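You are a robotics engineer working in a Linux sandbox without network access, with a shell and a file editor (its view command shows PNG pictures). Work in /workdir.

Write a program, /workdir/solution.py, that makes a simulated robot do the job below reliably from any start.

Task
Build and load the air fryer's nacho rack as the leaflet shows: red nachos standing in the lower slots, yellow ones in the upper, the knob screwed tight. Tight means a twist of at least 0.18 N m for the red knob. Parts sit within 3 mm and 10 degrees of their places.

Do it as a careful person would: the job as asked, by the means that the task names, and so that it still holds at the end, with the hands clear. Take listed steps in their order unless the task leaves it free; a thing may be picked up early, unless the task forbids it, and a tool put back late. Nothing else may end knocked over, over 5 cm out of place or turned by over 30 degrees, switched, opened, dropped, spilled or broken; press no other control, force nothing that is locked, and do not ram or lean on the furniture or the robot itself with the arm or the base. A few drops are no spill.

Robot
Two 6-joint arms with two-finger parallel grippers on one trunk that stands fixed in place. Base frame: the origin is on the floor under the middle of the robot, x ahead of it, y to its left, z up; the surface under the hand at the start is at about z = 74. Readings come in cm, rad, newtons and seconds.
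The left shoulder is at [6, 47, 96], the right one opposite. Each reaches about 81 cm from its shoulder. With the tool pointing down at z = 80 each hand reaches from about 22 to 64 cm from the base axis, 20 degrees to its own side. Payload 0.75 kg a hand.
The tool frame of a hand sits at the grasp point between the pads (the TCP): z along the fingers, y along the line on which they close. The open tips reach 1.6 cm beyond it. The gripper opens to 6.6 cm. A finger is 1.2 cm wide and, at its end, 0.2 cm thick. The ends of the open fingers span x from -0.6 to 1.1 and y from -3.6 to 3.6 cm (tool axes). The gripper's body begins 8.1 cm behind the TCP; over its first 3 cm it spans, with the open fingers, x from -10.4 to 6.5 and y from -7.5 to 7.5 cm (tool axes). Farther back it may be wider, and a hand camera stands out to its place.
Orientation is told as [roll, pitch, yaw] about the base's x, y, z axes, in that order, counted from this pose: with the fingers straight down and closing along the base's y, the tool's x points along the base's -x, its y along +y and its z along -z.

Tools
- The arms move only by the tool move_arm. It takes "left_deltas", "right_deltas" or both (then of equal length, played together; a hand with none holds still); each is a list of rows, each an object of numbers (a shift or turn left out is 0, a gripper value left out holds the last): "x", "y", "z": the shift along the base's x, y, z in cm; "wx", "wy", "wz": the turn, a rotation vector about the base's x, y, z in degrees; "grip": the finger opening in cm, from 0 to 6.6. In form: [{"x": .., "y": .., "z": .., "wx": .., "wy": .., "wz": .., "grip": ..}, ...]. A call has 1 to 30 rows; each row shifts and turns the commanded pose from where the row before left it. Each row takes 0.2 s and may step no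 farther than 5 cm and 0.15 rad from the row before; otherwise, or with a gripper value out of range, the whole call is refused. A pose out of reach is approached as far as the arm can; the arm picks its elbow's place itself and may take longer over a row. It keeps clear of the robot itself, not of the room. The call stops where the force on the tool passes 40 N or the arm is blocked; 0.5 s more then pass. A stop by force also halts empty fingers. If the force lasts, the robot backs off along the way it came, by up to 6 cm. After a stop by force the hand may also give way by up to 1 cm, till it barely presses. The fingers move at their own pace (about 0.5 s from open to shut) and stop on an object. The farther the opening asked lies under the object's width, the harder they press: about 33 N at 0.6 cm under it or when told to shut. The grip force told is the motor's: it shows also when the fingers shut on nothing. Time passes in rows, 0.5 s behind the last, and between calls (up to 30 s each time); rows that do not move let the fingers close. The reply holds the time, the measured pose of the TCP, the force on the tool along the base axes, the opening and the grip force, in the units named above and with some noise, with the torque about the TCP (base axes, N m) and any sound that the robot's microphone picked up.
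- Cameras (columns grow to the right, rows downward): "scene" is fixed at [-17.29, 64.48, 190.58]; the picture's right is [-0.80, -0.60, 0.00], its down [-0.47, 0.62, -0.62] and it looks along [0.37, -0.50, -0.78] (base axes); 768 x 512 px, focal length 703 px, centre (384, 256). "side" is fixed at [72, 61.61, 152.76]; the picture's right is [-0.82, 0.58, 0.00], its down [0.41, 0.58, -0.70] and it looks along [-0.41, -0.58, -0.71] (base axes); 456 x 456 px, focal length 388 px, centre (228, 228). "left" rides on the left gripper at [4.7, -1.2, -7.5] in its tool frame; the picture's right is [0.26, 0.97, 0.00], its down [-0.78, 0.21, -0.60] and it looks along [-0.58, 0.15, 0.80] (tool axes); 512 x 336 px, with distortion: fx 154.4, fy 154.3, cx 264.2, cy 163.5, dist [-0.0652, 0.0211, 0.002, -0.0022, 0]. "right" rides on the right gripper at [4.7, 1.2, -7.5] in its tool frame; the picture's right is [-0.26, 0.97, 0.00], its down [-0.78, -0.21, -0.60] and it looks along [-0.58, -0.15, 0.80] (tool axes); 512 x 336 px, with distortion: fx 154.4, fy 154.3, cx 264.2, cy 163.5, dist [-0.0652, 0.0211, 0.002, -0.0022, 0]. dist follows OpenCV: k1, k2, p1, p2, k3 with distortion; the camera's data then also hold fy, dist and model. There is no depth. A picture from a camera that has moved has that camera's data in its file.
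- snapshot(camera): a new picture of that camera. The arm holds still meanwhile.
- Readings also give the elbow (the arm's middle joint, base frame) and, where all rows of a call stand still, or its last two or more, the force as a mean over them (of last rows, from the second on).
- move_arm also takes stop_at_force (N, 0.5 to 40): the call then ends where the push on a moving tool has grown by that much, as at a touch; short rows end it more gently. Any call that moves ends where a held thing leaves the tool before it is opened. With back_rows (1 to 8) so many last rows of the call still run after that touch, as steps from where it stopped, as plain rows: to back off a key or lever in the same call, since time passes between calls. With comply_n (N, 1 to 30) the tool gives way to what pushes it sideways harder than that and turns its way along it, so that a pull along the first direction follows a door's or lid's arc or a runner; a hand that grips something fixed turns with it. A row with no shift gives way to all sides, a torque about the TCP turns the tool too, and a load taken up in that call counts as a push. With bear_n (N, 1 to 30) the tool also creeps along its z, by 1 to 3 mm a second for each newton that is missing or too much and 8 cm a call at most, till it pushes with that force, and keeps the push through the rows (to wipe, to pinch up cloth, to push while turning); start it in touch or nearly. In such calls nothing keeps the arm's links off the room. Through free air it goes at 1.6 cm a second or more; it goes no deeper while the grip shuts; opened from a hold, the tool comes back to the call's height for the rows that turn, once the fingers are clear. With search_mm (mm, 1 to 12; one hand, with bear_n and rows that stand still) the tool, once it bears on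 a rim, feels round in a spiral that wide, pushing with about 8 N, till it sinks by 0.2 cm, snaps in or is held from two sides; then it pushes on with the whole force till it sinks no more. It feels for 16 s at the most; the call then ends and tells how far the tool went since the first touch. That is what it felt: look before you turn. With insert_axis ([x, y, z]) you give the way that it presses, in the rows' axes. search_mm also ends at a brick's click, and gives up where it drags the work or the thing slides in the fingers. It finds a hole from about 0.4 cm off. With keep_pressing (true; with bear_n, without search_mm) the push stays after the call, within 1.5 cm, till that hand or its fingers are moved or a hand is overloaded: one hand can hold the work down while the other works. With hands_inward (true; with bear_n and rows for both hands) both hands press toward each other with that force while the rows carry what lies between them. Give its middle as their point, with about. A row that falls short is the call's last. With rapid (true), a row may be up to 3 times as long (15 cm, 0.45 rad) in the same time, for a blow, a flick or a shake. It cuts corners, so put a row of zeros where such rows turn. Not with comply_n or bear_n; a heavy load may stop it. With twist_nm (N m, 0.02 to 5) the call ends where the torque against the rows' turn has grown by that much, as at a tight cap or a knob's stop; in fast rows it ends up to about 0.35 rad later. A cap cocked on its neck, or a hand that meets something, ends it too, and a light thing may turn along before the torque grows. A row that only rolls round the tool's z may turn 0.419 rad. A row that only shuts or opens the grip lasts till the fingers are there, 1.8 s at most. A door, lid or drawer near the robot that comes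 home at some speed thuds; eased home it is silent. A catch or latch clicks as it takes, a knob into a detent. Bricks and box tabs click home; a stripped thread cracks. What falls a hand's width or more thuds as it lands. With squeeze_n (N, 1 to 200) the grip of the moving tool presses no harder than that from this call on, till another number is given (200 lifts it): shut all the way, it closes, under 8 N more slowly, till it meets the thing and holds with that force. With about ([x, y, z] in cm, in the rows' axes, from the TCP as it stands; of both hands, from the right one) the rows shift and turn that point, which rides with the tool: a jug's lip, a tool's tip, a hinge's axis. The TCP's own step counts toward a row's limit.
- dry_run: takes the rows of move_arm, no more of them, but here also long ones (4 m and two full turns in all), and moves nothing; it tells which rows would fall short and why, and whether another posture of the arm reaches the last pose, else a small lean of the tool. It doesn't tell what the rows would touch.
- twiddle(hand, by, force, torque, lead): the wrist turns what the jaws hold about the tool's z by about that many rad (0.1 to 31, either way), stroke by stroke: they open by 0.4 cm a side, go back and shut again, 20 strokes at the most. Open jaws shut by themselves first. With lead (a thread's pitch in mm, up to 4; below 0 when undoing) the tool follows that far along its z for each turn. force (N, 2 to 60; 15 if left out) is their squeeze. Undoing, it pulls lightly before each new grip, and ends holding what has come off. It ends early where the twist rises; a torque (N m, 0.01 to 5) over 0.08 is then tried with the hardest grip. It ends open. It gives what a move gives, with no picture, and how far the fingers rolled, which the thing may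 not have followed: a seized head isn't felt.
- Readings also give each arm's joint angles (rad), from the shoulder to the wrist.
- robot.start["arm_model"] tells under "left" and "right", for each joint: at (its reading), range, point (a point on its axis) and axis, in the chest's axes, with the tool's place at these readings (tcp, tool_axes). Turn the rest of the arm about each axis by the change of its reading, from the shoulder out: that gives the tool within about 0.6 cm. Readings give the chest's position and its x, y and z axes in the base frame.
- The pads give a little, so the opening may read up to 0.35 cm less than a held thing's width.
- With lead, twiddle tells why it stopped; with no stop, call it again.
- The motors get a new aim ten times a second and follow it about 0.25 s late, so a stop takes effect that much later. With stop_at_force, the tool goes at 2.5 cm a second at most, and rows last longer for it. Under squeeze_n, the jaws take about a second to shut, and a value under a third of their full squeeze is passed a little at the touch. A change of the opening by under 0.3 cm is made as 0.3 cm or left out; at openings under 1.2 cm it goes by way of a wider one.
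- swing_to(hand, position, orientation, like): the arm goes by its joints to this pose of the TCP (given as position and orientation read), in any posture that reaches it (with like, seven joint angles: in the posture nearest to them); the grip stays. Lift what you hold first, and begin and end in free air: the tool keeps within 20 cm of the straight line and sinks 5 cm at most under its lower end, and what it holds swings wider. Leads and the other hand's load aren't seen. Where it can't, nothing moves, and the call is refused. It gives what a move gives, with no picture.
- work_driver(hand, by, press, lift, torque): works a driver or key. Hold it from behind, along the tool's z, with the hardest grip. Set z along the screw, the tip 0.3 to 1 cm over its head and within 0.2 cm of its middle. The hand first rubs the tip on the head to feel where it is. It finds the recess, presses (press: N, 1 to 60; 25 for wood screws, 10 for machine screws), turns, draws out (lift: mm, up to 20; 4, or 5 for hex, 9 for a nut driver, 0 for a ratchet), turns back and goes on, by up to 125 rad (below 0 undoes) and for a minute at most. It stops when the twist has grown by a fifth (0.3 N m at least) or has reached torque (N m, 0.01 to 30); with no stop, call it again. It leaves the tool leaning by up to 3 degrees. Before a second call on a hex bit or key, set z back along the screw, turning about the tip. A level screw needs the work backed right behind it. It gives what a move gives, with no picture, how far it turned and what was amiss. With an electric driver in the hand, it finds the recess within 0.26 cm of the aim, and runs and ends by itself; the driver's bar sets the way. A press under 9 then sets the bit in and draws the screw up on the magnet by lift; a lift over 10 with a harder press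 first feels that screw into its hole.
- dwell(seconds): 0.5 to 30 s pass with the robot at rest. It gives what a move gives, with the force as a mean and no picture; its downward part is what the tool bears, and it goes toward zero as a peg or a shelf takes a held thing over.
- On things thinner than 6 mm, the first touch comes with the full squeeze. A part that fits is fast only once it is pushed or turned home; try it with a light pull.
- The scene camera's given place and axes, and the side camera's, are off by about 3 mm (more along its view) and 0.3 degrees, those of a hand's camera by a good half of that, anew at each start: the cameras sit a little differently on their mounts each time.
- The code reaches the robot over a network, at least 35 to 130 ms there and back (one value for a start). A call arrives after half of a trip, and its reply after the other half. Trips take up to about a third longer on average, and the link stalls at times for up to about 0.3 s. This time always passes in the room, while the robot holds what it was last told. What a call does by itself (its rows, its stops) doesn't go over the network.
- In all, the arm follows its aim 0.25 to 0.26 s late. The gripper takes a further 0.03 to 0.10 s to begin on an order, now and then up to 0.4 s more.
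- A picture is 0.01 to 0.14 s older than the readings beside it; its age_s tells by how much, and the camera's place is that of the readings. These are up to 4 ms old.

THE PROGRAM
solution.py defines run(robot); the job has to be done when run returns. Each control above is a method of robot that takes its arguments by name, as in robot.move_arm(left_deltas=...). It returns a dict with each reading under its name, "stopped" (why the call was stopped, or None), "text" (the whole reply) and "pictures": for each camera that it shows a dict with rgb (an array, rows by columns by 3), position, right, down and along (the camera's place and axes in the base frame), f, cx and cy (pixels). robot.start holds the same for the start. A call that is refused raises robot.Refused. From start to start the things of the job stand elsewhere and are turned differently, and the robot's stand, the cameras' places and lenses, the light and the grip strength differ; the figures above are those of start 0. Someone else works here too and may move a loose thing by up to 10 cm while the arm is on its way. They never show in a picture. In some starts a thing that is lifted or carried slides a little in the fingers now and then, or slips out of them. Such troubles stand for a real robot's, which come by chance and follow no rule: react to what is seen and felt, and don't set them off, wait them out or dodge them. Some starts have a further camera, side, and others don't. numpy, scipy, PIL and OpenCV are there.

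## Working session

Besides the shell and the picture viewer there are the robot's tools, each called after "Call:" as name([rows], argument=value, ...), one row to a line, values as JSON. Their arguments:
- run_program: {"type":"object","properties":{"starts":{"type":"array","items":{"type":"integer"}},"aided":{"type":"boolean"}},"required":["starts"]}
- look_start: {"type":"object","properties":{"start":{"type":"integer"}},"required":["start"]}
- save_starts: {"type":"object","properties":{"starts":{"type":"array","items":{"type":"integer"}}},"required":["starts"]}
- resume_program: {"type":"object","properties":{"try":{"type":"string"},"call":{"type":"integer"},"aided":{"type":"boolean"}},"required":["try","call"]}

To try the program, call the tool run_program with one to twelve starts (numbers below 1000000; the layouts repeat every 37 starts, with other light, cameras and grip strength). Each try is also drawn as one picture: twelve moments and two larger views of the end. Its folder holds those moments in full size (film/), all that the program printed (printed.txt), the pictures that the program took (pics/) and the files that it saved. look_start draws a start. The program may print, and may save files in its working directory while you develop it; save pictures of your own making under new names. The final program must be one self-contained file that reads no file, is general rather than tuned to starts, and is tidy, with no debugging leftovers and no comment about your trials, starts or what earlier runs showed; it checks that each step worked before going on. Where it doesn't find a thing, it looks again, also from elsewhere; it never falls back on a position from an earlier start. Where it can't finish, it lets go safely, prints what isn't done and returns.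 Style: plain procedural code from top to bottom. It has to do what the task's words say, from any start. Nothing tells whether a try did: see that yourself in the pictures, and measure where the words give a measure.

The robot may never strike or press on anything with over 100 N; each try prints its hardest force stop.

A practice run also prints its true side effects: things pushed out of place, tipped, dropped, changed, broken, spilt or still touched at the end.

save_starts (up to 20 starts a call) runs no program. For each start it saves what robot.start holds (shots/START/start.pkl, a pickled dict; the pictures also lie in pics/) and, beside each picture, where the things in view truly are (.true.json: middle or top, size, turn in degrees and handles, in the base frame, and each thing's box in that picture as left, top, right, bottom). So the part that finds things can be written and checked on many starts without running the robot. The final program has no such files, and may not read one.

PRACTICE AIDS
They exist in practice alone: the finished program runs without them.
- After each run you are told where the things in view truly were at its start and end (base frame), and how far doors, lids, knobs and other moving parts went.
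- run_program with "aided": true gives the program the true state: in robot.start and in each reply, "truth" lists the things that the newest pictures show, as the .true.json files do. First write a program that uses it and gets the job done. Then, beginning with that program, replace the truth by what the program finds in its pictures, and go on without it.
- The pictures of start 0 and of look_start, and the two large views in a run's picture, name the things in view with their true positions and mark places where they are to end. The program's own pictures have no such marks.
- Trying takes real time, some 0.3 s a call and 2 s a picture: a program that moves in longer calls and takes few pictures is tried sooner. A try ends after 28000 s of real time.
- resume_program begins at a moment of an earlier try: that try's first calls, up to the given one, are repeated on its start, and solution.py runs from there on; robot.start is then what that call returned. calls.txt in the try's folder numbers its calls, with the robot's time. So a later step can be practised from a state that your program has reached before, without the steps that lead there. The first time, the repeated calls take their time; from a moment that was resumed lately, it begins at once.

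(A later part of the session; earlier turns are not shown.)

```bash
cd /workdir && cat mk.sh && wc -l src/*.py && cat src/a_arm.py
```

```text
#!/bin/bash
# usage: mk.sh experiment.py  (dev build)  |  mk.sh  (final build)
cd /workdir
if [ -n "$1" ]; then cat src/[a-z]_*.py | sed 's/^def run(robot)/def real_run(robot)/' | cat - src/dev.py "$@" > solution.py
else cat src/[a-z]_*.py | grep -v '#DEV' > solution.py; fi
python3 tmp/chk.py solution.py
  296 src/a_arm.py
  256 src/b_see.py
   37 src/c_cal.py
  324 src/d_find.py
   67 src/dev.py
  229 src/e_hand.py
  233 src/f_stack.py
  328 src/g_nacho.py
   54 src/h_run.py
 1824 total
from types import SimpleNamespace

import cv2
import numpy as np
from scipy.ndimage import gaussian_filter, map_coordinates
from scipy.optimize import least_squares
from scipy.spatial.transform import Rotation

# Lengths are in cm, angles in rad, poses are 4 x 4 matrices in the base frame.
DEG = np.pi / 180
UPPER_ARM, FOREARM, HAND = 30.585, 30.0, 19.98
REACH = 58.0
WIDE = 6.6
GENTLE, FIRM = 3, 200
DOWN = np.diag([-1.0, 1.0, -1.0, 1.0])

job = SimpleNamespace()


class Unfinished(Exception):
    """The job cannot go on."""


class Dropped(Unfinished):
    """A held thing has left the fingers."""


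def need(condition, message):
    if not condition:
        raise Unfinished(message)


# ---------------------------------------------------------------- geometry

def shift(x=0.0, y=0.0, z=0.0):
    pose = np.eye(4)
    pose[:3, 3] = x, y, z
    return pose


def turn(x=0.0, y=0.0, z=0.0):
    pose = np.eye(4)
    pose[:3, :3] = cv2.Rodrigues(np.array([x, y, z], float))[0]
    return pose


def placed(x, y, z, yaw=0.0):
    return shift(x, y, z) @ turn(z=yaw)


def nudge(six):
    return shift(*six[:3]) @ turn(*six[3:])


def turn_of(pose):
    return Rotation.from_matrix(pose[:3, :3]).as_rotvec()


def gap(a, b):
    """Shift and turn from pose a to pose b, along the base's axes."""
    return np.r_[b[:3, 3] - a[:3, 3], turn_of(b @ inv(a))]


def inv(pose):
    return np.linalg.inv(pose)


def apply(pose, points):
    return np.asarray(points, float) @ pose[:3, :3].T + pose[:3, 3]


def yaw_of(pose):
    return np.arctan2(-pose[0, 1], pose[1, 1])


def wrap(angle, period=2 * np.pi):
    return (angle + period / 2) % period - period / 2


def apart(a, b):
    return np.hypot(a[0] - b[0], a[1] - b[1])


def bearing(a, b):
    return np.arctan2(b[1] - a[1], b[0] - a[0])


def heading(angle):
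    return np.array([np.cos(angle), np.sin(angle), 0.0])


def tool_at(point, yaw, lean=0.0):
    """Fingers down at the point, the camera looking along yaw, the tips leaning that way."""
    return placed(*point, yaw) @ turn(y=-lean) @ DOWN


# ---------------------------------------------------------------- the arms

def forward(arm, q):
    return (shift(*arm.shoulder) @ turn(z=q[0]) @ turn(y=q[1]) @ shift(z=UPPER_ARM) @ turn(y=q[2])
            @ shift(z=FOREARM) @ turn(z=q[3]) @ turn(y=q[4]) @ turn(z=q[5]) @ shift(z=HAND))


def wrist(arm, pose):
    return pose[:3, 3] - HAND * pose[:3, 2] - arm.shoulder


def inverse(arm, pose):
    w = wrist(arm, pose)
    waist = np.arctan2(w[1], w[0])
    elbow = np.arccos(np.clip((w @ w - UPPER_ARM ** 2 - FOREARM ** 2) / (2 * UPPER_ARM * FOREARM), -1, 0.96))
    lift = np.arctan2(np.hypot(w[0], w[1]), w[2]) - np.arctan2(FOREARM * np.sin(elbow),
                                                              UPPER_ARM + FOREARM * np.cos(elbow))
    m = (turn(z=waist) @ turn(y=lift + elbow)).T[:3, :3] @ pose[:3, :3]
    return np.array([waist, lift, elbow, np.arctan2(m[1, 2], m[0, 2]), np.arccos(m[2, 2]),
                     np.arctan2(m[2, 1], -m[2, 0])])


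def reaches(arm, pose, reach=REACH):
    return np.linalg.norm(wrist(arm, pose)) <= reach


def read_pose(arm, reply):
    pose = shift(*reply[arm.side + "_position"])
    pose[:3, :3] = Rotation.from_euler("xyz", reply[arm.side + "_orientation"]).as_matrix()
    return pose @ DOWN


def take(reply):
    for arm in job.arms:
        arm.q = inverse(arm, read_pose(arm, reply))
        arm.opening = reply[arm.side + "_opening"]
        arm.force = np.array(reply[arm.side + "_contact_force"], float)
        arm.twist = -np.dot(reply[arm.side + "_wrist_torque"], where(arm)[:3, 2])
    return reply


def where(arm):
    """The true pose of the tool: the readings, corrected by the calibration."""
    return forward(arm, arm.q + arm.offsets)


def aim(arm, q, play):
    """The command that holds the joints at q; each joint trails it by its band of friction."""
    stretch = UPPER_ARM * np.sin(q[1]) + FOREARM * np.sin(q[1] + q[2])
    band = np.array([2.3, 4.5 + 0.31 * stretch, 6.0, 3.2, 3.6, 2.2])
    sag = np.array([0, -0.31 * stretch, 0, 0, 0, 0])
    return forward(arm, q + (play * band + sag) / 1000)


def send(arm, steps, **options):
    """Shift and turn the commanded pose, one step in each row. Returns why the arm stopped, if it did."""
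    for first in range(0, len(steps), 30):
        rows = []
        for step in steps[first:first + 30]:
            rows.append(dict(zip(("x", "y", "z", "wx", "wy", "wz"), np.r_[step[:3], step[3:] / DEG].tolist())))
            arm.command = turn(*step[3:]) @ arm.command
        reply = take(job.robot.move_arm(**{arm.side + "_deltas": rows}, **options))
        if reply["stopped"]:
            print('STOPPED', DEV.n, reply['stopped'][:150], arm.q[2]) #DEV
            arm.play, arm.command = np.zeros(6), turn(*turn_of(read_pose(arm, reply)))
        if arm.holding and (arm.opening < 0.4 * arm.holding or "left the tool" in (reply["stopped"] or "")):
            print('DROPPED', DEV.n, arm.holding, where(arm)[:3, 3]) #DEV
            arm.holding = 0.0
            raise Dropped("a part slipped out of the fingers")
        if reply["stopped"]:
            return reply["stopped"]
    return None


def drive(arm, poses, rest=0, **options):
    """Lead the tool through true poses, one for each row. Returns why it stopped, if it did."""
    q, play, rows = arm.q, arm.play, []
    for pose in poses:
        goal = inverse(arm, pose) - arm.offsets
        after = np.clip(play + (goal - q) / 0.0008, -1, 1)
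        if goal[4] < 0.25 or abs(goal[3]) > 1.9 or abs(goal[5]) > 3.0 or goal[2] < 0.33: print('POSTURE', DEV.n, goal / DEG) #DEV
        step = gap(aim(arm, q, play), aim(arm, goal, after))
        parts = int(max(np.linalg.norm(step[:3]) / 4.9, np.linalg.norm(step[3:]) / 0.145)) + 1
        rows += [step / parts] * parts
        q, play = goal, after
    rows += [np.zeros(6)] * rest
    before = arm.q, arm.play #DEV
    arm.play = play
    stopped = send(arm, rows, **options)
    if not stopped: DEV.drives.append((DEV.n, arm.side, *before, q, play, arm.q, len(poses), rest)) #DEV
    return stopped


def roll(arm, angle, count, rest=0, **options):
    """Turn the hand about its own axis in so many rows, with all other joints at rest."""
    return send(arm, [np.r_[0, 0, 0, arm.command[:3, 2] * angle / count]] * count + [np.zeros(6)] * rest, **options)


def bear(arm, level):
    """Press down from the shoulder alone. At level 1 the arm is about to sink; each level more adds some 4 N."""
    before, arm.play = arm.play, np.r_[arm.play[0], level, arm.play[2:]]
    send(arm, [gap(aim(arm, arm.q, before), aim(arm, arm.q, arm.play))])


def line(arm, start, end, speed):
    """Poses along a straight line, easing in and out; the wrist neither flips nor rolls through its stop."""
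    ends = []
    for pose in (start, end):
        facing = bearing(arm.shoulder, pose[:3, 3])
        yaw = facing + wrap(yaw_of(pose) - facing)
        ends.append(np.r_[pose[:3, 3], yaw, turn_of(turn(z=-yaw) @ pose @ DOWN)])
    change = ends[1] - ends[0]
    length = max(np.linalg.norm(change[:3]), 22 * np.linalg.norm(change[3:]))
    count = int(length / (0.2 * speed) * 1.3) + 1
    t = np.arange(1, count + 1) / count
    poses = []
    for v in ends[0] + np.outer(t - 0.1 * np.sin(2 * np.pi * t), change):
        for share in np.linspace(1, 0, 21):
            pose = placed(*v[:4]) @ turn(*share * v[4:]) @ DOWN
            q = inverse(arm, pose)
            if q[4] > 0.28 and abs(q[3]) < 1.95:
                break
        poses.append(pose)
    return poses


def glide(arm, *stops, speed=16.0, **options):
    poses = [where(arm)]
    for stop in stops:
        poses += line(arm, poses[-1], stop, speed)
    return drive(arm, poses[1:], **options)


def without_reversing(arm, pose):
    """The pose nearest to the given one that needs no raising of the shoulder, whose friction would spoil the aim."""
    goal, shoulder = inverse(arm, pose), arm.q[1] + arm.offsets[1]
    if goal[1] >= shoulder:
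        return pose
    others = least_squares(lambda x: gap(pose, forward(arm, np.insert(x, 1, shoulder))) * (1, 1, 1, 6, 6, 6),
                           np.delete(goal, 1)).x
    return forward(arm, np.insert(others, 1, shoulder))


def lower(arm, pose, step=0.4, force=np.inf):
    """Go straight down to the pose in short, corrected steps. Returns how far above it something held the tool.

    The tool counts as held once its steps fall short by 0.6 cm in all, or at once if it also feels that force.
    """
    held, left, spare = 0.0, where(arm)[2, 3] - pose[2, 3], 2
    for _ in range(50):
        aside = apart(where(arm)[:3, 3], pose[:3, 3])
        spare -= left < 0.08
        if held > 0.6 or (held > 0 and arm.force[2] > force) or (left < 0.08 and (aside < 0.1 or spare < 0)):
            break
        ask = min(step if aside < 0.08 + 0.1 * left else 0.2, left)
        if drive(arm, [without_reversing(arm, shift(z=left - max(ask, 0)) @ pose)]):
            break
        gone = left - (where(arm)[2, 3] - pose[2, 3])
        left -= gone
        held = held + ask - gone if gone < 0.4 * ask else 0.0
        if VERBOSE: print('  lower', DEV.n, round(ask, 2), err(arm, pose), arm.force, arm.opening) #DEV
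    return where(arm)[2, 3] - pose[2, 3]


def wiggle(arm, radius, twist):
    """Stir the fingers' ends round from the wrist, turning them to and fro, so that a held part finds its way in."""
    start, t = where(arm), np.arange(1, 25) / 24
    size = np.sin(np.pi * t) * radius / HAND
    return drive(arm, [shift(*start[:3, 3]) @ turn(z=twist * np.sin(2 * np.pi * u)) @ shift(*-start[:3, 3]) @ start
                       @ shift(z=-HAND) @ turn(a * np.cos(8 * np.pi * u), a * np.sin(8 * np.pi * u)) @ shift(z=HAND)
                       for u, a in zip(t, size)])


def open_to(arm, opening):
    arm.holding = 0.0
    if abs(arm.opening - opening) > 0.15:
        take(job.robot.move_arm(**{arm.side + "_deltas": [{"grip": float(opening)}]}))


def squeeze(arm, force):
    take(job.robot.move_arm(**{arm.side + "_deltas": [{"grip": 0.0}]}, squeeze_n=force))


def shut_on(arm, width, force=FIRM):
    """Shut the fingers, slowly at first so that nothing is jolted. Returns whether they hold a thing of that width."""
    for level in sorted({GENTLE, force}):
        squeeze(arm, level)
    arm.holding = arm.opening if max(width - 0.45, 0.05) < arm.opening < width + 0.3 else 0.0
    return arm.holding > 0


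def new_arm(side, start):
    shoulder = np.add(start["chest position"], start["arm_model"][side]["point"][1])
    arm = SimpleNamespace(side=side, shoulder=shoulder, offsets=np.zeros(6), play=np.zeros(6), holding=0.0,
                          command=DOWN, tint=table_tint(start["pictures"][side]))
    arm.mount = inv(read_pose(arm, start)) @ camera_pose(start["pictures"][side])
    arm.lens = arm.mount
    return arm
```

```bash
cd /workdir && cat src/g_nacho.py src/h_run.py
```

```text
# ---------------------------------------------------------------- the nachos

NACHO_PINCH, NACHO_WIDTH, NACHO_PLAY = 2.7, 0.3, 0.19
WALL_HEIGHT, WALL_WIDTH = 1.2, 0.8
HOVER, BRITTLE, RACK_PLAY = 3.5, 9.0, 7.66 * DEG


def slot_pose(holder, k):
    pose = holder.pose @ holder.slots[k]
    return placed(*pose[:3, 3], yaw_of(pose))


def slot_grip(arm, holder, k, lean, pinch=NACHO_PINCH):
    """The better of the two ways to hold a nacho in a slot: its cost and the tool's pose in the slot's frame."""
    best = np.inf, None
    for flip in (0, np.pi):
        grip = pinch_at((0, 0, pinch), flip, lean)
        grasp = slot_pose(holder, k) @ grip
        if comfortable(arm, grasp, 57.6) and comfortable(arm, shift(z=HOVER) @ grasp):
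            cost = awkwardness(arm, grasp, holder.opening, [job.pan, arm.stand]) + holder.trouble[k]
            if cost < best[0]:
                best = cost, grip
    return best


def plan_nacho(arm, sources, targets):
    """The cheapest move from one of some slots to one of others, each given as holder and number, or None."""
    best = 60.0, None
    for lean in np.arange(0, 35, 2) * DEG:
        if lean / DEG > best[0] or not sources or not targets:
            break
        ends = [min(((*slot_grip(arm, *slot, lean), slot) for slot in slots), key=lambda end: end[0])
                for slots in (sources, targets)]
        cost = ends[0][0] + ends[1][0] + lean / DEG
        if cost < best[0]:
            best = cost, SimpleNamespace(arm=arm, lean=lean, source=ends[0][2], target=ends[1][2], cost=cost,
                                         grips=(ends[0][1], ends[1][1]))
    return best[1]


def see_nacho(views, colour, pose, tilt, others=(), spread=(0.4, 0.08, 0.03, 0.04, 0.02, 0.02)):
    """How a nacho stands off the given pose, or None. It may be tipped over by tilt; the others hide it."""
    def paint(view):
        image = PAINTS[colour](view)
        for other in others:
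            image[cover(view, apply(other, NACHO))] = np.nan
        return image

    seen, share, count = max((fit(views, paint, [NACHO], pose @ turn(x=angle), spread, (5, 3, 2, 1.5))
                              for angle in sorted({0, -tilt, tilt}, key=abs)), key=lambda found: found[2])
    if VERBOSE: print('  nacho', six(inv(pose) @ seen), round(share, 2), count) #DEV
    return inv(pose) @ seen if share > 0.3 and count > 8 else None


def look_at_slot(arm, holder, k, grip):
    """Hover over a slot and look at it. grip is the tool's pose down there, in the slot's frame."""
    for just_found in (False, True):
        hover = shift(z=HOVER) @ slot_pose(holder, k) @ grip
        if not reaches(arm, hover, REACH + 0.8):
            return None
        travel(arm, hover, rest=1)
        view = look(arm)
        if see_again(holder, view) or just_found:
            return view
        locate(arm, holder)


def grip_in_slot(arm, grasp, width, force=FIRM):
    """Grip a nacho or a slot's walls from the hover; a nacho breaks under a finger's end. Returns whether they are held."""
    opening = arm.opening
    if lower(arm, grasp, 0.5, BRITTLE) < 0.3 and shut_on(arm, width, force):
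        if VERBOSE: print('  took', arm.opening, err(arm, grasp)) #DEV
        return True
    print('MISSED', DEV.n, width, arm.opening, err(arm, grasp)) #DEV
    leave_slot(arm, opening)
    return False


def leave_slot(arm, opening):
    open_to(arm, opening)
    glide(arm, shift(z=2.5) @ where(arm) @ shift(z=-2.0), speed=10.0, rest=1)


def take_nacho(arm, holder, k, grip):
    """Take the nacho out of a slot. Returns its pose in the hand, or None."""
    open_to(arm, holder.opening)
    view = look_at_slot(arm, holder, k, grip)
    if view is None:
        return None
    pose = slot_pose(holder, k)
    seen = see_nacho([view], holder.load[k], pose, holder.tilt)
    along, across = (0.0, 0.0) if seen is None else seen[:2, 3]
    pose = pose @ shift(along if holder.along[k] is None else holder.along[k], across)
    holder.along[k] = None
    if not grip_in_slot(arm, pose @ grip, NACHO_WIDTH):
        return None
    held = inv(where(arm)) @ pose
    glide(arm, shift(z=2.5) @ where(arm), speed=8.0)
    return shift(y=-apply(held, (0, 0, NACHO_PINCH))[1]) @ held


def feel_slide(arm, slot, held):
    """Touch the held nacho down across a slot's walls, since it may have slid. Returns its pose in the hand."""
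    across = slot @ turn(z=30 * DEG * np.sign(inverse(arm, slot @ inv(held))[5])) @ inv(held)
    glide(arm, shift(z=HOVER) @ across, speed=8.0, rest=1)
    slide = max(lower(arm, across, 0.4, BRITTLE) - WALL_HEIGHT, 0.0)
    print('SLIDE', DEV.n, round(slide, 2)) #DEV
    held = inv(where(arm)) @ shift(z=-slide) @ where(arm) @ held
    glide(arm, shift(z=2.0) @ where(arm), speed=6.0)
    return held


def set_nacho(arm, holder, k, grip, held, colour):
    """Stand the held nacho in a slot and let go. Returns whether it went in."""
    flip = turn(z=np.pi * round(yaw_of(grip @ held) / np.pi))
    for attempt in range(6):
        view = look_at_slot(arm, holder, k, flip @ inv(held))
        if view is None:
            return False
        seen = see_nacho([view], colour, view.tool @ held, 0, (), (0.3, 0.15, 0.1, 0.002, 0.02, 0.002))
        aside = shift(y=(0.0 if seen is None else seen[1, 3]) + (0, 0, 0.12, -0.12, 0.2, -0.2)[attempt])
        seated = slot_pose(holder, k) @ flip @ inv(held @ aside)
        left = lower(arm, seated, 0.5, BRITTLE)
        if VERBOSE: print('  set', err(arm, seated)) #DEV
        if left < 0.8 and apart(where(arm)[:3, 3], seated[:3, 3]) < 0.5:
            if left > 0.45: print('SLID', DEV.n, round(left, 2)) #DEV
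            leave_slot(arm, holder.opening)
            return True
        print('NOT IN', DEV.n, round(left, 2)) #DEV
        glide(arm, shift(z=2.5) @ where(arm), speed=6.0)
        held = feel_slide(arm, slot_pose(holder, k) @ flip, held)
    return False


def move_nacho(move):
    """Carry a nacho from slot to slot; if it does not go in, put it back. Returns whether it has arrived."""
    arm, (source, i), (target, j) = move.arm, move.source, move.target
    colour = source.load[i]
    print('nacho', DEV.n, arm.side, colour, source.name, i, '->', j, 'lean', round(move.lean / DEG), 'cost', round(move.cost, 1)) #DEV
    try:
        held = take_nacho(arm, source, i, move.grips[0])
        if held is None:
            source.trouble[i] += 6
            return False
        source.load[i] = None
        if set_nacho(arm, target, j, move.grips[1], held, colour):
            target.load[j] = colour
            return True
        target.trouble[j] += 6
        need(set_nacho(arm, source, i, move.grips[0], held, colour), "a nacho went into no slot")
        source.load[i] = colour
    except Dropped:
        source.load[i] = None
        look(arm); mark('drop%d' % DEV.n) #DEV
    return False


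def inspect_tier(arm):
    """See which nachos stand in the topmost rack. Returns how each stands off its place, None where it is not seen."""
    tier, views = job.tier, []
    open_to(arm, WIDE)
    for aside in (-65, 0, 65, -35, 35, -80, 80):
        if len(views) == 0 or abs(aside) not in (0, 65):
            locate(arm, tier)
        middle = apply(tier.pose, (0, 0, 2.2))
        travel(arm, vantage(arm, middle, 19, bearing(arm.shoulder, middle) + aside * DEG, 30 * DEG), rest=1)
        view = look(arm)
        if see_again(tier, view):
            view.pose = inv(tier.pose) @ view.pose
            views.append(view)
        if len(views) == 3:
            break
    need(views, "the nachos in the rack could not be seen")
    tier.load = [nacho_colour(views, slot, tier.tilt) for slot in tier.slots]
    stances = []
    for slot, colour in zip(tier.slots, tier.load):
        others = [other for other, there in zip(tier.slots, tier.load) if there and other is not slot]
        stances.append(see_nacho(views, colour, slot, tier.tilt, others) if colour else None)
    tier.along = [None if stance is None else stance[0, 3] for stance in stances]
    print('inspect', DEV.n, len(views), [None if s is None else (round(float(s[0, 3]), 2), round(turn_of(s)[0] / DEG)) for s in stances], true_radii(), [t['yaw'] for t in truth('pan') + truth('rack')]) #DEV
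    return stances


def turn_tier(arm, angle):
    """Turn the topmost rack on the post: the fingers shut gently on a slot's walls, where these should be.

    Returns how far it has turned, or None if the walls were not gripped.
    """
    tier, before = job.tier, yaw_of(job.tier.pose)
    k = min(range(8), key=lambda k: slot_grip(arm, tier, k, 0)[0] + 0.2 * apart(arm.shoulder, slot_pose(tier, k)[:3, 3]))
    grip = slot_grip(arm, tier, k, 0)[1]
    open_to(arm, tier.opening)
    gripped = grip is not None and look_at_slot(arm, tier, k, shift(x=1.1) @ grip) is not None
    if gripped:
        slot = tier.pose @ turn(z=angle) @ tier.slots[k]
        gripped = grip_in_slot(arm, placed(*apply(slot, (1.1, 0, 1.3 - NACHO_PINCH)), yaw_of(slot)) @ grip, WALL_WIDTH, GENTLE)
    if gripped:
        leave_slot(arm, tier.opening)
    else:
        tier.trouble[k] += 1
        bring_pan(arm)
    locate(arm, tier)
    print('turn', DEV.n, gripped, round(angle / DEG, 1), round(wrap(yaw_of(tier.pose) - before) / DEG, 1), [t['yaw'] for t in truth('pan') + truth('rack')]) #DEV
    return wrap(yaw_of(tier.pose) - before) if gripped else None


def centre_tier(arm):
    """Turn the topmost rack square with the pan. It has some play on the post, whose end tells where square is."""
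    tier = job.tier
    locate(arm, tier)
    for _ in range(12):
        if tier.square is None or apart(tier.square[:3, 3], tier.pose[:3, 3]) > 0.8:
            turned = turn_tier(arm, 5 * DEG)
            if turned is not None and turned < 2 * DEG:
                tier.square = tier.pose @ turn(z=-RACK_PLAY)
            continue
        askew = wrap(yaw_of(tier.square) - yaw_of(tier.pose))
        if abs(askew) < 1.2 * DEG:
            return
        turn_tier(arm, np.clip(askew, -5 * DEG, 5 * DEG))


def read_stand(arm):
    """See which nachos are in the arm's stand."""
    stand, views = arm.stand, []
    open_to(arm, WIDE)
    locate(arm, stand)
    for along in (-6, 5):
        travel(arm, vantage(arm, apply(stand.pose, (along, 0, 2)), 17, yaw_of(stand.pose) - side_of(arm) * 75 * DEG), rest=1)
        views.append(look(arm))
        see_again(stand, views[-1])
    stand.load = [nacho_colour(views, slot_pose(stand, k), stand.tilt) for k in range(8)]
    print('stand', arm.side, six(stand.pose), stand.load) #DEV


def slide_stand(arm, distance):
    """Slide the arm's stand along its length, by the nacho in its nearest slot or by that slot's walls."""
    stand = arm.stand
    pinch, width = (NACHO_PINCH - 0.4, NACHO_WIDTH) if stand.load[0] else (0.85, WALL_WIDTH)
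    grip = min((slot_grip(arm, stand, 0, lean * DEG, pinch) for lean in (0, 10, 20)), key=lambda grip: grip[0])[1]
    need(grip is not None, "the nacho stand is out of reach")
    open_to(arm, stand.opening)
    if look_at_slot(arm, stand, 0, grip) and grip_in_slot(arm, slot_pose(stand, 0) @ grip, width):
        start = where(arm)
        try:
            glide(arm, shift(*distance * stand.pose[:3, 0]) @ start, speed=4.0, rest=1)
        except Dropped:
            pass
        stand.pose = shift(*where(arm)[:2, 3] - start[:2, 3]) @ stand.pose
        leave_slot(arm, stand.opening)
    locate(arm, stand)


def draw_stand(arm):
    """Draw the stand nearer, if the arm does not reach all of its nachos."""
    read_stand(arm)
    if arm.stand.home is None:
        arm.stand.home = arm.stand.pose
    for _ in range(3):
        ahead, aside = apply(inv(arm.stand.pose), arm.shoulder)[:2] - arm.stand.slots[7][:2, 3]
        excess = -ahead - np.sqrt(57.0 ** 2 - max(abs(aside) - 3, 8) ** 2)
        print('excess', excess) #DEV
        if excess < 0:
            return
        slide_stand(arm, -excess - 0.6)


def return_stand(arm):
    """Push the stand back to where it was."""
    for _ in range(3):
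        distance = (inv(arm.stand.pose) @ arm.stand.home)[0, 3]
        print('stand off by', distance) #DEV
        if distance < 1.5:
            return
        slide_stand(arm, distance)


def next_move(main, colour):
    """The next move that brings a nacho of that colour into an empty slot of the topmost rack, or None.

    The other arm goes first, since it reaches only the slots on its side. Where those that it reaches well are
    too few, the main arm moves nachos on from them.
    """
    other, tier = next(arm for arm in job.arms if arm is not main), job.tier
    empty, full = ([(tier, k) for k in range(8) if bool(tier.load[k]) == filled] for filled in (False, True))
    stock = {arm.side: [(arm.stand, k) for k in range(8) if arm.stand.load[k] == colour] for arm in job.arms}
    direct, blocked = (plan_nacho(other, stock[other.side], slots) for slots in (empty, full))
    if blocked and (direct is None or direct.cost > blocked.cost + 12):
        direct = plan_nacho(main, [blocked.target], empty) or direct
    return direct or plan_nacho(main, stock[main.side], empty)


def off_place(stance, fussy):
    """Whether a nacho should be set anew. When fussy, also if it is near its limit, tipped or not seen well."""
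    if stance is None:
        return fussy
    return abs(stance[0, 3]) > (NACHO_PLAY if fussy else 0.26) or (fussy and abs(turn_of(stance)[0]) > 5 * DEG)


def fill_tier(main, colour):
    """Stand a nacho of that colour in each slot of the topmost rack, and set anew those that are off their places."""
    tier = job.tier
    for rounds_left in range(9, -1, -1):
        for _ in range(24):
            move = next_move(main, colour)
            if move is None:
                break
            if not move_nacho(move):
                read_stand(move.arm)
                inspect_tier(main)
                bring_pan(main)
        if not job.knob.foot:
            centre_tier(main)
        stances = inspect_tier(main)
        wrong = [k for k in range(8) if tier.load[k] and off_place(stances[k], rounds_left > 3)]
        if tier.load != [colour] * 8:
            for arm in job.arms:
                draw_stand(arm)
            bring_pan(main)
        elif not wrong:
            return
        for k in wrong * (rounds_left > 0):
            move = plan_nacho(main, [(tier, k)], [(tier, k)])
            if move is not None:
                move_nacho(move)
    raise Unfinished("the %s nachos are not all in place" % colour)


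# ---------------------------------------------------------------- the job

def withdraw():
    """Let go of whatever is still held, and take both hands away."""
    for arm in job.arms:
        if arm.holding:
            arm.holding = 0.0
            lower(arm, shift(z=job.table + 1.7 - where(arm)[2, 3]) @ where(arm), 0.6, BRITTLE)
            let_go(arm, arm.opening)
        park(arm)


def run(robot):
    to_do = ["pan", "lower rack", "riser", "red nachos", "upper rack", "knob", "yellow nachos", "stands back in place"]

    def done():
        print("done:", to_do.pop(0))
        mark(str(8 - len(to_do))) #DEV

    begin(robot)
    try:
        survey()
        main = nearer_arm(job.knob.pose)
        other = next(arm for arm in job.arms if arm is not main)
        job.main = main; mark('survey') #DEV
        bring_pan(main)
        done()
        put_on_post(main, main.rack)
        bring_pan(main)
        done()
        put_on_post(nearer_arm(job.riser.pose), job.riser)
        done()
        for arm in job.arms:
            draw_stand(arm)
        centre_tier(main)
        fill_tier(main, "red")
        done()
        if apart(other.shoulder, job.pan.pose[:3, 3]) > 64:
            bring_pan(other, 61.0)
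        put_on_post(other, other.rack)
        bring_pan(main)
        centre_tier(main)
        done()
        screw_knob(main)
        done()
        fill_tier(main, "yellow")
        done()
        for arm in job.arms:
            return_stand(arm)
        done()
    except (Unfinished, robot.Refused) as trouble:
        print("UNFINISHED", trouble, DEV.n) #DEV
        print("Not done: %s; %s." % (", ".join(to_do), trouble))
    withdraw()
```

```bash
cd /workdir && cat src/e_hand.py src/f_stack.py
```

```text
# ---------------------------------------------------------------- gripping and carrying

PINCH = 1.0
HOUSING = np.r_[[(x, y, -8.1) for x in np.linspace(-10.4, 6.5, 12) for y in np.linspace(-7.5, 7.5, 9)],
                [(x, y, z) for x, z in ((6.5, -6.2), (5.2, -6.6), (4.0, -7.0)) for y in (-3, -1.5, 0, 1.5, 3)]]


def pinch_at(point, yaw, lean):
    """The tool's pose that has the point between the fingers' ends."""
    return tool_at(point, yaw, lean) @ shift(z=-PINCH)


def comfortable(arm, pose, reach=REACH):
    q = inverse(arm, pose)
    return reaches(arm, pose, reach) and 0.33 < q[4] < 2.1 and abs(q[3]) < 1.85 and abs(q[5]) < 2.9


def at_cells(field, points):
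    """The values that a map of the table has under the points."""
    cells = np.rint((points - job.floor.points[0, 0]) / CELL).astype(int).clip(0, len(field) - 1)
    return field[cells[..., 0], cells[..., 1]]


def awkwardness(arm, pose, opening, without):
    """What counts against a grip: a wrist turned far round, and a hand near the table or the things on it."""
    fingers = np.concatenate([(FINGER + (0, opening / 2, 0)) * (1, side, 1) for side in (-1, 1)])
    points = apply(pose, np.r_[fingers, HOUSING])
    things = np.array(obstacles(without) + [(*job.pan.pose[:2, 3], 0.3 if job.top == TIP else 1.4, job.table + job.top)])
    beside = np.linalg.norm(points[:, None, :2] - things[:, :2], axis=2) - things[:, 2]
    foreign = at_cells(job.floor.room, points) + 0.3 * (points[:, 2] - job.table)
    clearance = min(np.maximum(beside, points[:, None, 2] - things[:, 3]).min(), foreign.min(),
                    points[len(fingers):, 2].min() - job.table)
    return 2 * abs(wrap(yaw_of(pose) - bearing(arm.shoulder, pose[:3, 3]))) + 25 * max(0.0, 1.1 - clearance)


def grip_costs(arm, part, foot, lean, yaws, rise):
    """For each yaw, how awkward it is to hold the part with its foot at a place and to raise it from there."""
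    poses = [pinch_at(np.add(foot, (0, 0, part.pinch)), yaw, lean) for yaw in yaws]
    without = [part, job.pan] if foot[2] > job.table + 0.5 else [part]
    return np.array([awkwardness(arm, pose, part.width + 2, without)
                     if comfortable(arm, pose, part.reach) and comfortable(arm, shift(z=rise) @ pose, part.reach)
                     else np.inf for pose in poses])


def plan_grip(arm, part, foot, rise, twist=None, step=10, most=90):
    """The cheapest way to take a part and set it down with its foot at a place: cost, grip here, grip there.

    twist, if given, is the turn that the part must get, up to quarter turns. The grips tried lie step degrees
    apart and lean by most degrees at most.
    """
    yaws, best = yaw_of(part.pose) + np.arange(0, 360, step) * DEG, (np.inf, None, None)
    for lean in np.arange(0, min(part.lean, most) + 1, 2) * DEG:
        if lean / DEG > best[0]:
            break
        costs = (grip_costs(arm, part, part.pose[:3, 3], lean, yaws, min(rise, 4))[:, None]
                 + grip_costs(arm, part, foot, lean, yaws + (twist or 0.0), rise) + lean / DEG)
        if twist is not None:
            costs[abs(wrap(yaws[:, None] - yaws, 90 * DEG)) > DEG] = np.inf
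        i, j = np.unravel_index(costs.argmin(), costs.shape)
        if costs[i, j] < best[0]:
            best = (costs[i, j], pinch_at(part.pose[:3, 3] + (0, 0, part.pinch), yaws[i], lean),
                    pinch_at(np.add(foot, (0, 0, part.pinch)), yaws[j] + (twist or 0.0), lean))
    return best


def look_closely(arm, part, grasp):
    """Look at a part from just above its grip. Returns whether it is still there."""
    open_to(arm, part.width + 2)
    travel(arm, grasp @ shift(z=-3.2), rest=1)
    view = look(arm)
    if not see_again(job.tier if part is job.pan and job.tier else part, view):
        return False
    if part is job.pan and not job.tier:
        see_post(view)
    if part.name == "rack":
        square_up(view, part)
    return True


def close_in(arm, grasp, width, force=FIRM):
    """Go down to a grip from just above it, and shut the fingers. Returns whether they hold a thing of that width."""
    glide(arm, shift(z=1.1) @ grasp, speed=8.0)
    lower(arm, grasp, 0.6)
    if shut_on(arm, width, force):
        if VERBOSE: print('  took', arm.opening, err(arm, grasp)) #DEV
        return True
    print('MISSED', DEV.n, width, arm.opening, err(arm, grasp)) #DEV
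    let_go(arm, width)
    return False


def in_fingers(arm, pose):
    """The pose, in the tool's frame, of a thing that was at a pose and has been gripped about its middle."""
    held = inv(where(arm)) @ pose
    held[1, 3] = 0.0
    return held


def take_part(arm, part, grasp, force=FIRM):
    """Grip a part that the hand is above. Returns its pose in the hand, or None."""
    grasp = shift(*part.pose[:3, 3] + (0, 0, part.pinch) - apply(grasp, (0, 0, PINCH))) @ grasp
    return in_fingers(arm, part.pose) if close_in(arm, grasp, part.width, force) else None


def let_go(arm, width):
    """Open the fingers and draw them back."""
    open_to(arm, min(max(width, arm.opening) + 1.2, WIDE))
    glide(arm, shift(z=2) @ where(arm) @ shift(z=-2.0), speed=10.0, rest=1)


def set_down(arm, part, held, end):
    """Put a held part on the table and let go."""
    travel(arm, shift(z=1.5) @ end, speed=12.0)
    lower(arm, shift(z=-0.05) @ end, 0.6)
    pose = where(arm) @ held
    part.pose = placed(*pose[:2, 3], job.table, yaw_of(pose))
    let_go(arm, part.width)


def carry(arm, part, spot):
    """Move a small part to a free spot on the table."""
    for _ in range(4):
        locate(arm, part)
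        cost, grasp, end = plan_grip(arm, part, spot, 5.0)
        need(cost < np.inf, "the %s is out of reach" % part.name)
        print('carry', part.name, arm.side, round(cost, 1), six(grasp @ DOWN), six(end @ DOWN)) #DEV
        held = take_part(arm, part, grasp) if look_closely(arm, part, grasp) else None
        if held is not None:
            try:
                return set_down(arm, part, held, end)
            except Dropped:
                part.pose = shift(*where(arm)[:2, 3], job.table)
    raise Unfinished("the %s could not be moved" % part.name)


# ---------------------------------------------------------------- making room

def free_cells(radius, without):
    """The table's cells, and at each the gap that a disc there leaves to the other things."""
    points = job.floor.points
    gaps = [apart(points.T, thing).T - thing[2] for thing in obstacles(without)]
    return points, np.min(gaps + [job.floor.room], 0) - radius


def small_parts():
    return [part for part in job.loose if part.radius < 2]


def pan_route(main, most):
    """Straight legs along which the pan slides to within a distance of the main arm, and as near the other as may be."""
    points, gaps = free_cells(job.pan.radius, [job.pan] + small_parts())
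    gaps = np.minimum(gaps, job.floor.edge - 5.7)
    cost = 0.3 * np.maximum(11 - job.floor.edge, 0) + 1.4 * np.maximum(8.5 - job.floor.edge, 0)
    cost += 0.6 * np.maximum(3 - gaps, 0)
    for arm in job.arms:
        distance = apart(points.T, arm.shoulder).T
        cost += 3 * np.maximum(distance - (most if arm is main else 67), 0) + (arm is not main) * np.maximum(distance - 57, 0)
    for part in small_parts():
        cost += 1.5 * (apart(points.T, part.pose[:3, 3]).T < 12)
    route, ends = [job.pan.pose[:3, 3]], points[gaps > 0.8]
    for _ in range(3):
        ways = route[-1] + (ends - route[-1]) * np.linspace(0, 1, 30)[:, None, None]
        open_way = at_cells(gaps, ways).min(0) >= min(0.8, at_cells(gaps, route[-1]) - 0.2)
        gains = np.where(open_way, at_cells(cost, route[-1]) - at_cells(cost, ends), 0) - 0.02 * apart(ends.T, route[-1])
        if len(ends) == 0 or gains.max() < 2.5:
            break
        route.append(ends[gains.argmax()])
    return route


def side_spot(arm, part, way):
    """A free place for a small part, well within the arm's reach and away from the pan's way."""
    points, gaps = free_cells(part.radius, [part])
    distance = apart(points.T, arm.shoulder).T
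    cost = (4 * np.maximum(4 - gaps, 0) + 4 * np.maximum(3.5 - job.floor.edge, 0) + 2 * np.maximum(distance - 53, 0)
            + 2 * np.maximum(28 - distance, 0) + 0.1 * apart(points.T, part.pose[:3, 3]).T
            + 2 * np.maximum(17 - np.min([apart(points.T, point).T for point in way], 0), 0))
    for other in job.arms:
        cost += 100 * (side_of(other) * apply(inv(other.stand.pose), points)[..., 1] > -7)
    return points[np.unravel_index(cost.argmin(), cost.shape)]


def nearer_arm(pose):
    return min(job.arms, key=lambda arm: apart(arm.shoulder, pose[:3, 3]))


def slide_pan(spot):
    """Slide the pan straight to a spot, by its post or the hub of the upper rack: it is too heavy to lift."""
    arm = min(job.arms, key=lambda arm: plan_grip(arm, job.pan, spot, 0.0)[0])
    expected = job.pan.pose[:3, 3]
    locate(arm, job.pan)
    cost, grasp, end = plan_grip(arm, job.pan, spot, 0.0, 0.0)
    if grasp is None:
        cost, grasp, end = plan_grip(arm, job.pan, spot, 0.0)
    need(cost < np.inf, "the pan is out of reach")
    if apart(expected, job.pan.pose[:3, 3]) > 2 or not look_closely(arm, job.pan, grasp):
        return
    held = take_part(arm, job.pan, grasp)
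    if held is not None:
        print('slide', arm.side, six(grasp @ DOWN), six(end @ DOWN)) #DEV
        try:
            glide(arm, shift(z=where(arm)[2, 3] - end[2, 3]) @ end, speed=4.0, rest=1)
        except Dropped:
            pass
        if VERBOSE: print('  slid', err(arm, end), arm.force, arm.opening) #DEV
        pose = where(arm) @ held
        pose = placed(*pose[:2, 3], job.table, yaw_of(pose))
        if job.tier:
            job.tier.pose = pose @ inv(job.pan.pose) @ job.tier.pose
        job.pan.pose = pose
        let_go(arm, job.pan.width)
        locate(arm, job.pan)


def bring_pan(main, most=54.5):
    """Move the pan to where the arms reach it, and the small parts out of its way."""
    for _ in range(12):
        route = pan_route(main, most)
        print('pan route', np.array(route)[:, :2].round(1).tolist(), np.array([apart(a.shoulder, route[-1]) for a in job.arms]), main.side) #DEV
        if len(route) == 1:
            return
        way = np.concatenate([np.linspace(a, b, 12) for a, b in zip(route, route[1:])])
        for part in small_parts():
            if apart(way[2:].T, part.pose[:3, 3]).min() < 11.5:
                arm = nearer_arm(part.pose)
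                carry(arm, part, side_spot(arm, part, way))
        slide_pan(route[1])


# ---------------------------------------------------------------- stacking on the post

def find_post(arm, by_touch):
    """Find how the square post is turned: as the rack on it, or by touch.

    The jaws come closest when they lie flat on two of the post's sides.
    """
    pan, felt, turns = job.pan, [], np.arange(90) * DEG
    locate(arm, pan)
    for _ in range(12):
        grasp = plan_grip(arm, pan, pan.pose[:3, 3], 0.0, step=90)[1]
        need(grasp is not None, "the pan is out of reach")
        if not felt:
            seen = look_closely(arm, pan, grasp)
            if seen and not by_touch:
                pan.pose = placed(*pan.pose[:3, 3], yaw_of(job.tier.pose))
                return
            if not seen or take_part(arm, pan, grasp) is None:
                locate(arm, pan)
                continue
        else:
            glide(arm, grasp)
            if not shut_on(arm, pan.width):
                felt = []
                let_go(arm, pan.width)
                continue
        felt = felt[-1:] + [(yaw_of(where(arm)), arm.opening)]
        print('feel', round(felt[-1][0] / DEG), arm.opening) #DEV
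        middle = apply(where(arm) @ in_fingers(arm, shift(z=pan.pinch) @ pan.pose), (0, 0, 0))
        open_to(arm, pan.width + 2)
        if felt[-1][1] < 0.83:
            pan.pose = placed(*middle[:2], pan.pose[2, 3], felt[-1][0])
            glide(arm, shift(z=4) @ where(arm))
            if look_closely(arm, pan, grasp):
                return
            felt = []
            continue
        misfit = sum(weight * (0.8 * (abs(np.cos(turns - yaw)) + abs(np.sin(turns - yaw))) - 0.05 - width) ** 2
                     for weight, (yaw, width) in zip((3, 1), felt[::-1]))
        pan.pose = placed(*middle[:2], pan.pose[2, 3], turns[misfit.argmin()])
    raise Unfinished("the pan's post was not found")


def in_hand(arm, part, held):
    """Look at a held part, since it may have slid in the fingers."""
    view = look(arm)
    seen, merit = refit(part, view, view.tool @ held, (0.3, 0.3, 0.3, 0.05, 0.05, part.spin / 3))
    if VERBOSE: print('  in hand', six(inv(view.tool @ held) @ seen)) #DEV
    return held if merit < 0.45 else inv(view.tool) @ seen


def sink(arm, goal, step, slack=0.55):
    """Lower the tool to the goal; where the held part rests on an edge, stir it till it goes on."""
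    left = lower(arm, goal, step)
    for radius in (0.12, 0.2, 0.3, 0.4):
        if left < slack:
            break
        print('wiggle', DEV.n, radius, err(arm, goal), arm.force) #DEV
        wiggle(arm, radius, 0.4 * radius)
        if where(arm)[2, 3] - goal[2, 3] < left - 0.15:
            left = lower(arm, goal, step)
    return left < slack


def slide_on(arm, seated, seat):
    """Lower a held part over the post till the tool is at its seated pose. Returns whether it got there."""
    stages = (TIP + 0.15, 0.5), (SHOULDER + 0.15, 0.4), (SHOULDER - 1.0, 0.3), (seat, 0.9)
    return all(sink(arm, shift(z=height - seat) @ seated, step) for height, step in stages)


def try_on_post(arm, part, seat):
    """Take a part and slide it down the post, till its foot is at the given height. Returns whether it got there."""
    locate(arm, part)
    foot, rise = job.pan.pose[:3, 3] + (0, 0, seat), TIP + 1.5 - seat
    grasp = plan_grip(arm, part, foot, rise)[1]
    need(grasp is not None, "the %s is out of reach" % part.name)
    if not look_closely(arm, part, grasp):
        return False
    twist = yaw_of(job.pan.pose) - yaw_of(part.pose) if part.name == "rack" else None
    cost, grasp, end = plan_grip(arm, part, foot, rise, twist)
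    print('put', part.name, arm.side, round(cost, 1), six(grasp @ DOWN), six(end @ DOWN)) #DEV
    held = take_part(arm, part, grasp)
    if held is None:
        return False
    grasp = where(arm)
    travel(arm, shift(z=rise) @ end, rest=1, speed=14.0)
    held = in_hand(arm, part, held)
    yaw = yaw_of(where(arm) @ held)
    if twist is not None:
        yaw += wrap(yaw_of(job.pan.pose) - yaw, 90 * DEG)
    if slide_on(arm, placed(*foot, yaw) @ inv(held), seat):
        part.pose = placed(*foot, yaw)
        let_go(arm, part.width)
        return True
    glide(arm, shift(z=rise) @ end, speed=5.0)
    set_down(arm, part, held, grasp)
    return False


def put_on_post(arm, part):
    """Put a rack or the riser on the post, on top of what is there."""
    seat = job.pan.height if job.tier else BOSS
    for attempt in range(5):
        if part.name == "rack":
            find_post(arm, attempt > 0 or job.tier is None)
        else:
            locate(arm, job.pan)
        try:
            if try_on_post(arm, part, seat):
                break
        except Dropped:
            part.pose = shift(*where(arm)[:2, 3], job.table)
    else:
        raise Unfinished("the %s did not go on the post" % part.name)
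    job.loose = [other for other in job.loose if other is not part]
    part.foot, job.pan.height = seat, seat + part.height
    if part.name == "rack":
        job.tier = part
        locate(arm, part)
        print('tier', six(part.pose)) #DEV
        need(abs(part.pose[2, 3] - job.table - seat) < 0.55, "the rack is not seated")
    if part is job.riser:
        job.pan.pinch = SHOULDER - 0.25
    elif seat > BOSS:
        job.pan.pinch, job.pan.width = seat + part.pinch, part.width


# ---------------------------------------------------------------- the knob

THREAD, TIGHT = 0.55, 0.26


def set_knob(arm):
    """Take the knob and set it on the post's threaded tip. Returns its pose in the hand, or None."""
    knob, seat = job.knob, job.pan.height
    locate(arm, job.pan)
    foot = job.pan.pose[:3, 3] + (0, 0, seat + THREAD)
    locate(arm, knob)
    cost, grasp, end = plan_grip(arm, knob, foot, 2.0, step=45, most=0)
    print('knob', arm.side, round(cost, 1)) #DEV
    if cost > 20:
        carry(arm, knob, side_spot(arm, knob, [foot]))
        return None
    held = take_part(arm, knob, grasp) if look_closely(arm, knob, grasp) else None
    if held is None:
        return None
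    grasp = where(arm)
    travel(arm, shift(z=2.0) @ end, rest=1)
    held = in_hand(arm, knob, held)
    resting = placed(*foot, yaw_of(where(arm) @ held)) @ inv(held)
    lower(arm, shift(z=TIP + 0.15 - seat - THREAD) @ resting, 0.5)
    if sink(arm, resting, 0.25, 0.4):
        print('knob rests', err(arm, resting)) #DEV
        knob.pose = resting @ held
        return held
    glide(arm, shift(z=2.0) @ end, speed=5.0)
    set_down(arm, knob, held, grasp)
    return None


def regrip_knob(arm):
    """Grip the knob on the post anew, with the wrist turned far back. Returns its pose in the hand, or None."""
    knob = job.knob
    for _ in range(3):
        yaw = bearing(arm.shoulder, knob.pose[:3, 3]) + 125 * DEG
        grasp = pinch_at(apply(knob.pose, (0, 0, knob.pinch)), yaw + wrap(yaw_of(knob.pose) - yaw, 45 * DEG), 0)
        held = take_part(arm, knob, grasp, GENTLE) if look_closely(arm, knob, grasp) else None
        if held is not None:
            return held
        locate(arm, job.pan)
        bring_pan(arm)
        knob.pose = placed(*job.pan.pose[:2, 3], knob.pose[2, 3], yaw_of(knob.pose))
    return None


def tighten(arm, friction):
    """Turn on in small steps, pressing so that the pan stays. Returns whether the twist has come up to TIGHT."""
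    bear(arm, 2.2)
    twists = [0.0, 0.0]
    while len(twists) < 16 and np.mean(twists[-3:]) < TIGHT:
        roll(arm, 1.5 * DEG, 1, rest=3)
        twists.append(arm.twist - friction)
    print('tighten', np.array(twists[2:]), 'friction', round(friction, 2)) #DEV
    return np.mean(twists[-3:]) >= TIGHT


def turn_knob(arm, held):
    """Screw the knob down stroke by stroke. Returns whether it is tight."""
    knob, frictions, tight = job.knob, [], False
    for _ in range(20):
        squeeze(arm, FIRM)
        bear(arm, 1.0)
        roll(arm, 0.1, 1, rest=3)
        frictions.append(arm.twist)
        if roll(arm, 2.55 - arm.q[5], 30, twist_nm=0.12):
            tight = tighten(arm, max(np.median(frictions), 0.03))
        pose = where(arm) @ held
        knob.pose = placed(*pose[:2, 3], knob.pose[2, 3], yaw_of(pose))
        print('stroke', DEV.n, 'q5', round(arm.q[5], 2), six(knob.pose), 'over seat', round(knob.pose[2, 3] - job.pan.pose[2, 3] - job.pan.height, 2), round(frictions[-1], 2), arm.opening, [(t['centre'], t['yaw']) for t in truth('pan')]) #DEV
        bear(arm, 0.7)
        squeeze(arm, GENTLE)
        let_go(arm, knob.width)
        held = None if tight else regrip_knob(arm)
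        if held is None:
            return tight
    let_go(arm, knob.width)
    raise Unfinished("the knob does not come tight")


def screw_knob(arm):
    """Screw the knob on the post, tight."""
    knob = job.knob
    for _ in range(6):
        try:
            held = set_knob(arm)
            if held is None:
                continue
            job.loose = [other for other in job.loose if other is not knob]
            knob.foot, job.top = job.pan.height, job.pan.height + knob.height
            if turn_knob(arm, held):
                break
        except Dropped:
            pass
        knob.foot, knob.pose = 0.0, shift(*where(arm)[:2, 3], job.table)
    else:
        raise Unfinished("the knob did not go on the post")
    job.pan.pinch, job.pan.width = knob.foot + knob.pinch, knob.width
    view = locate(arm, job.pan)[-1]
    see_again(knob, view)
    print('knob over seat', knob.pose[2, 3] - job.pan.pose[2, 3] - knob.foot) #DEV
    need(knob.pose[2, 3] - job.pan.pose[2, 3] < knob.foot + 0.4, "the knob is tight but not down on the rack")
```

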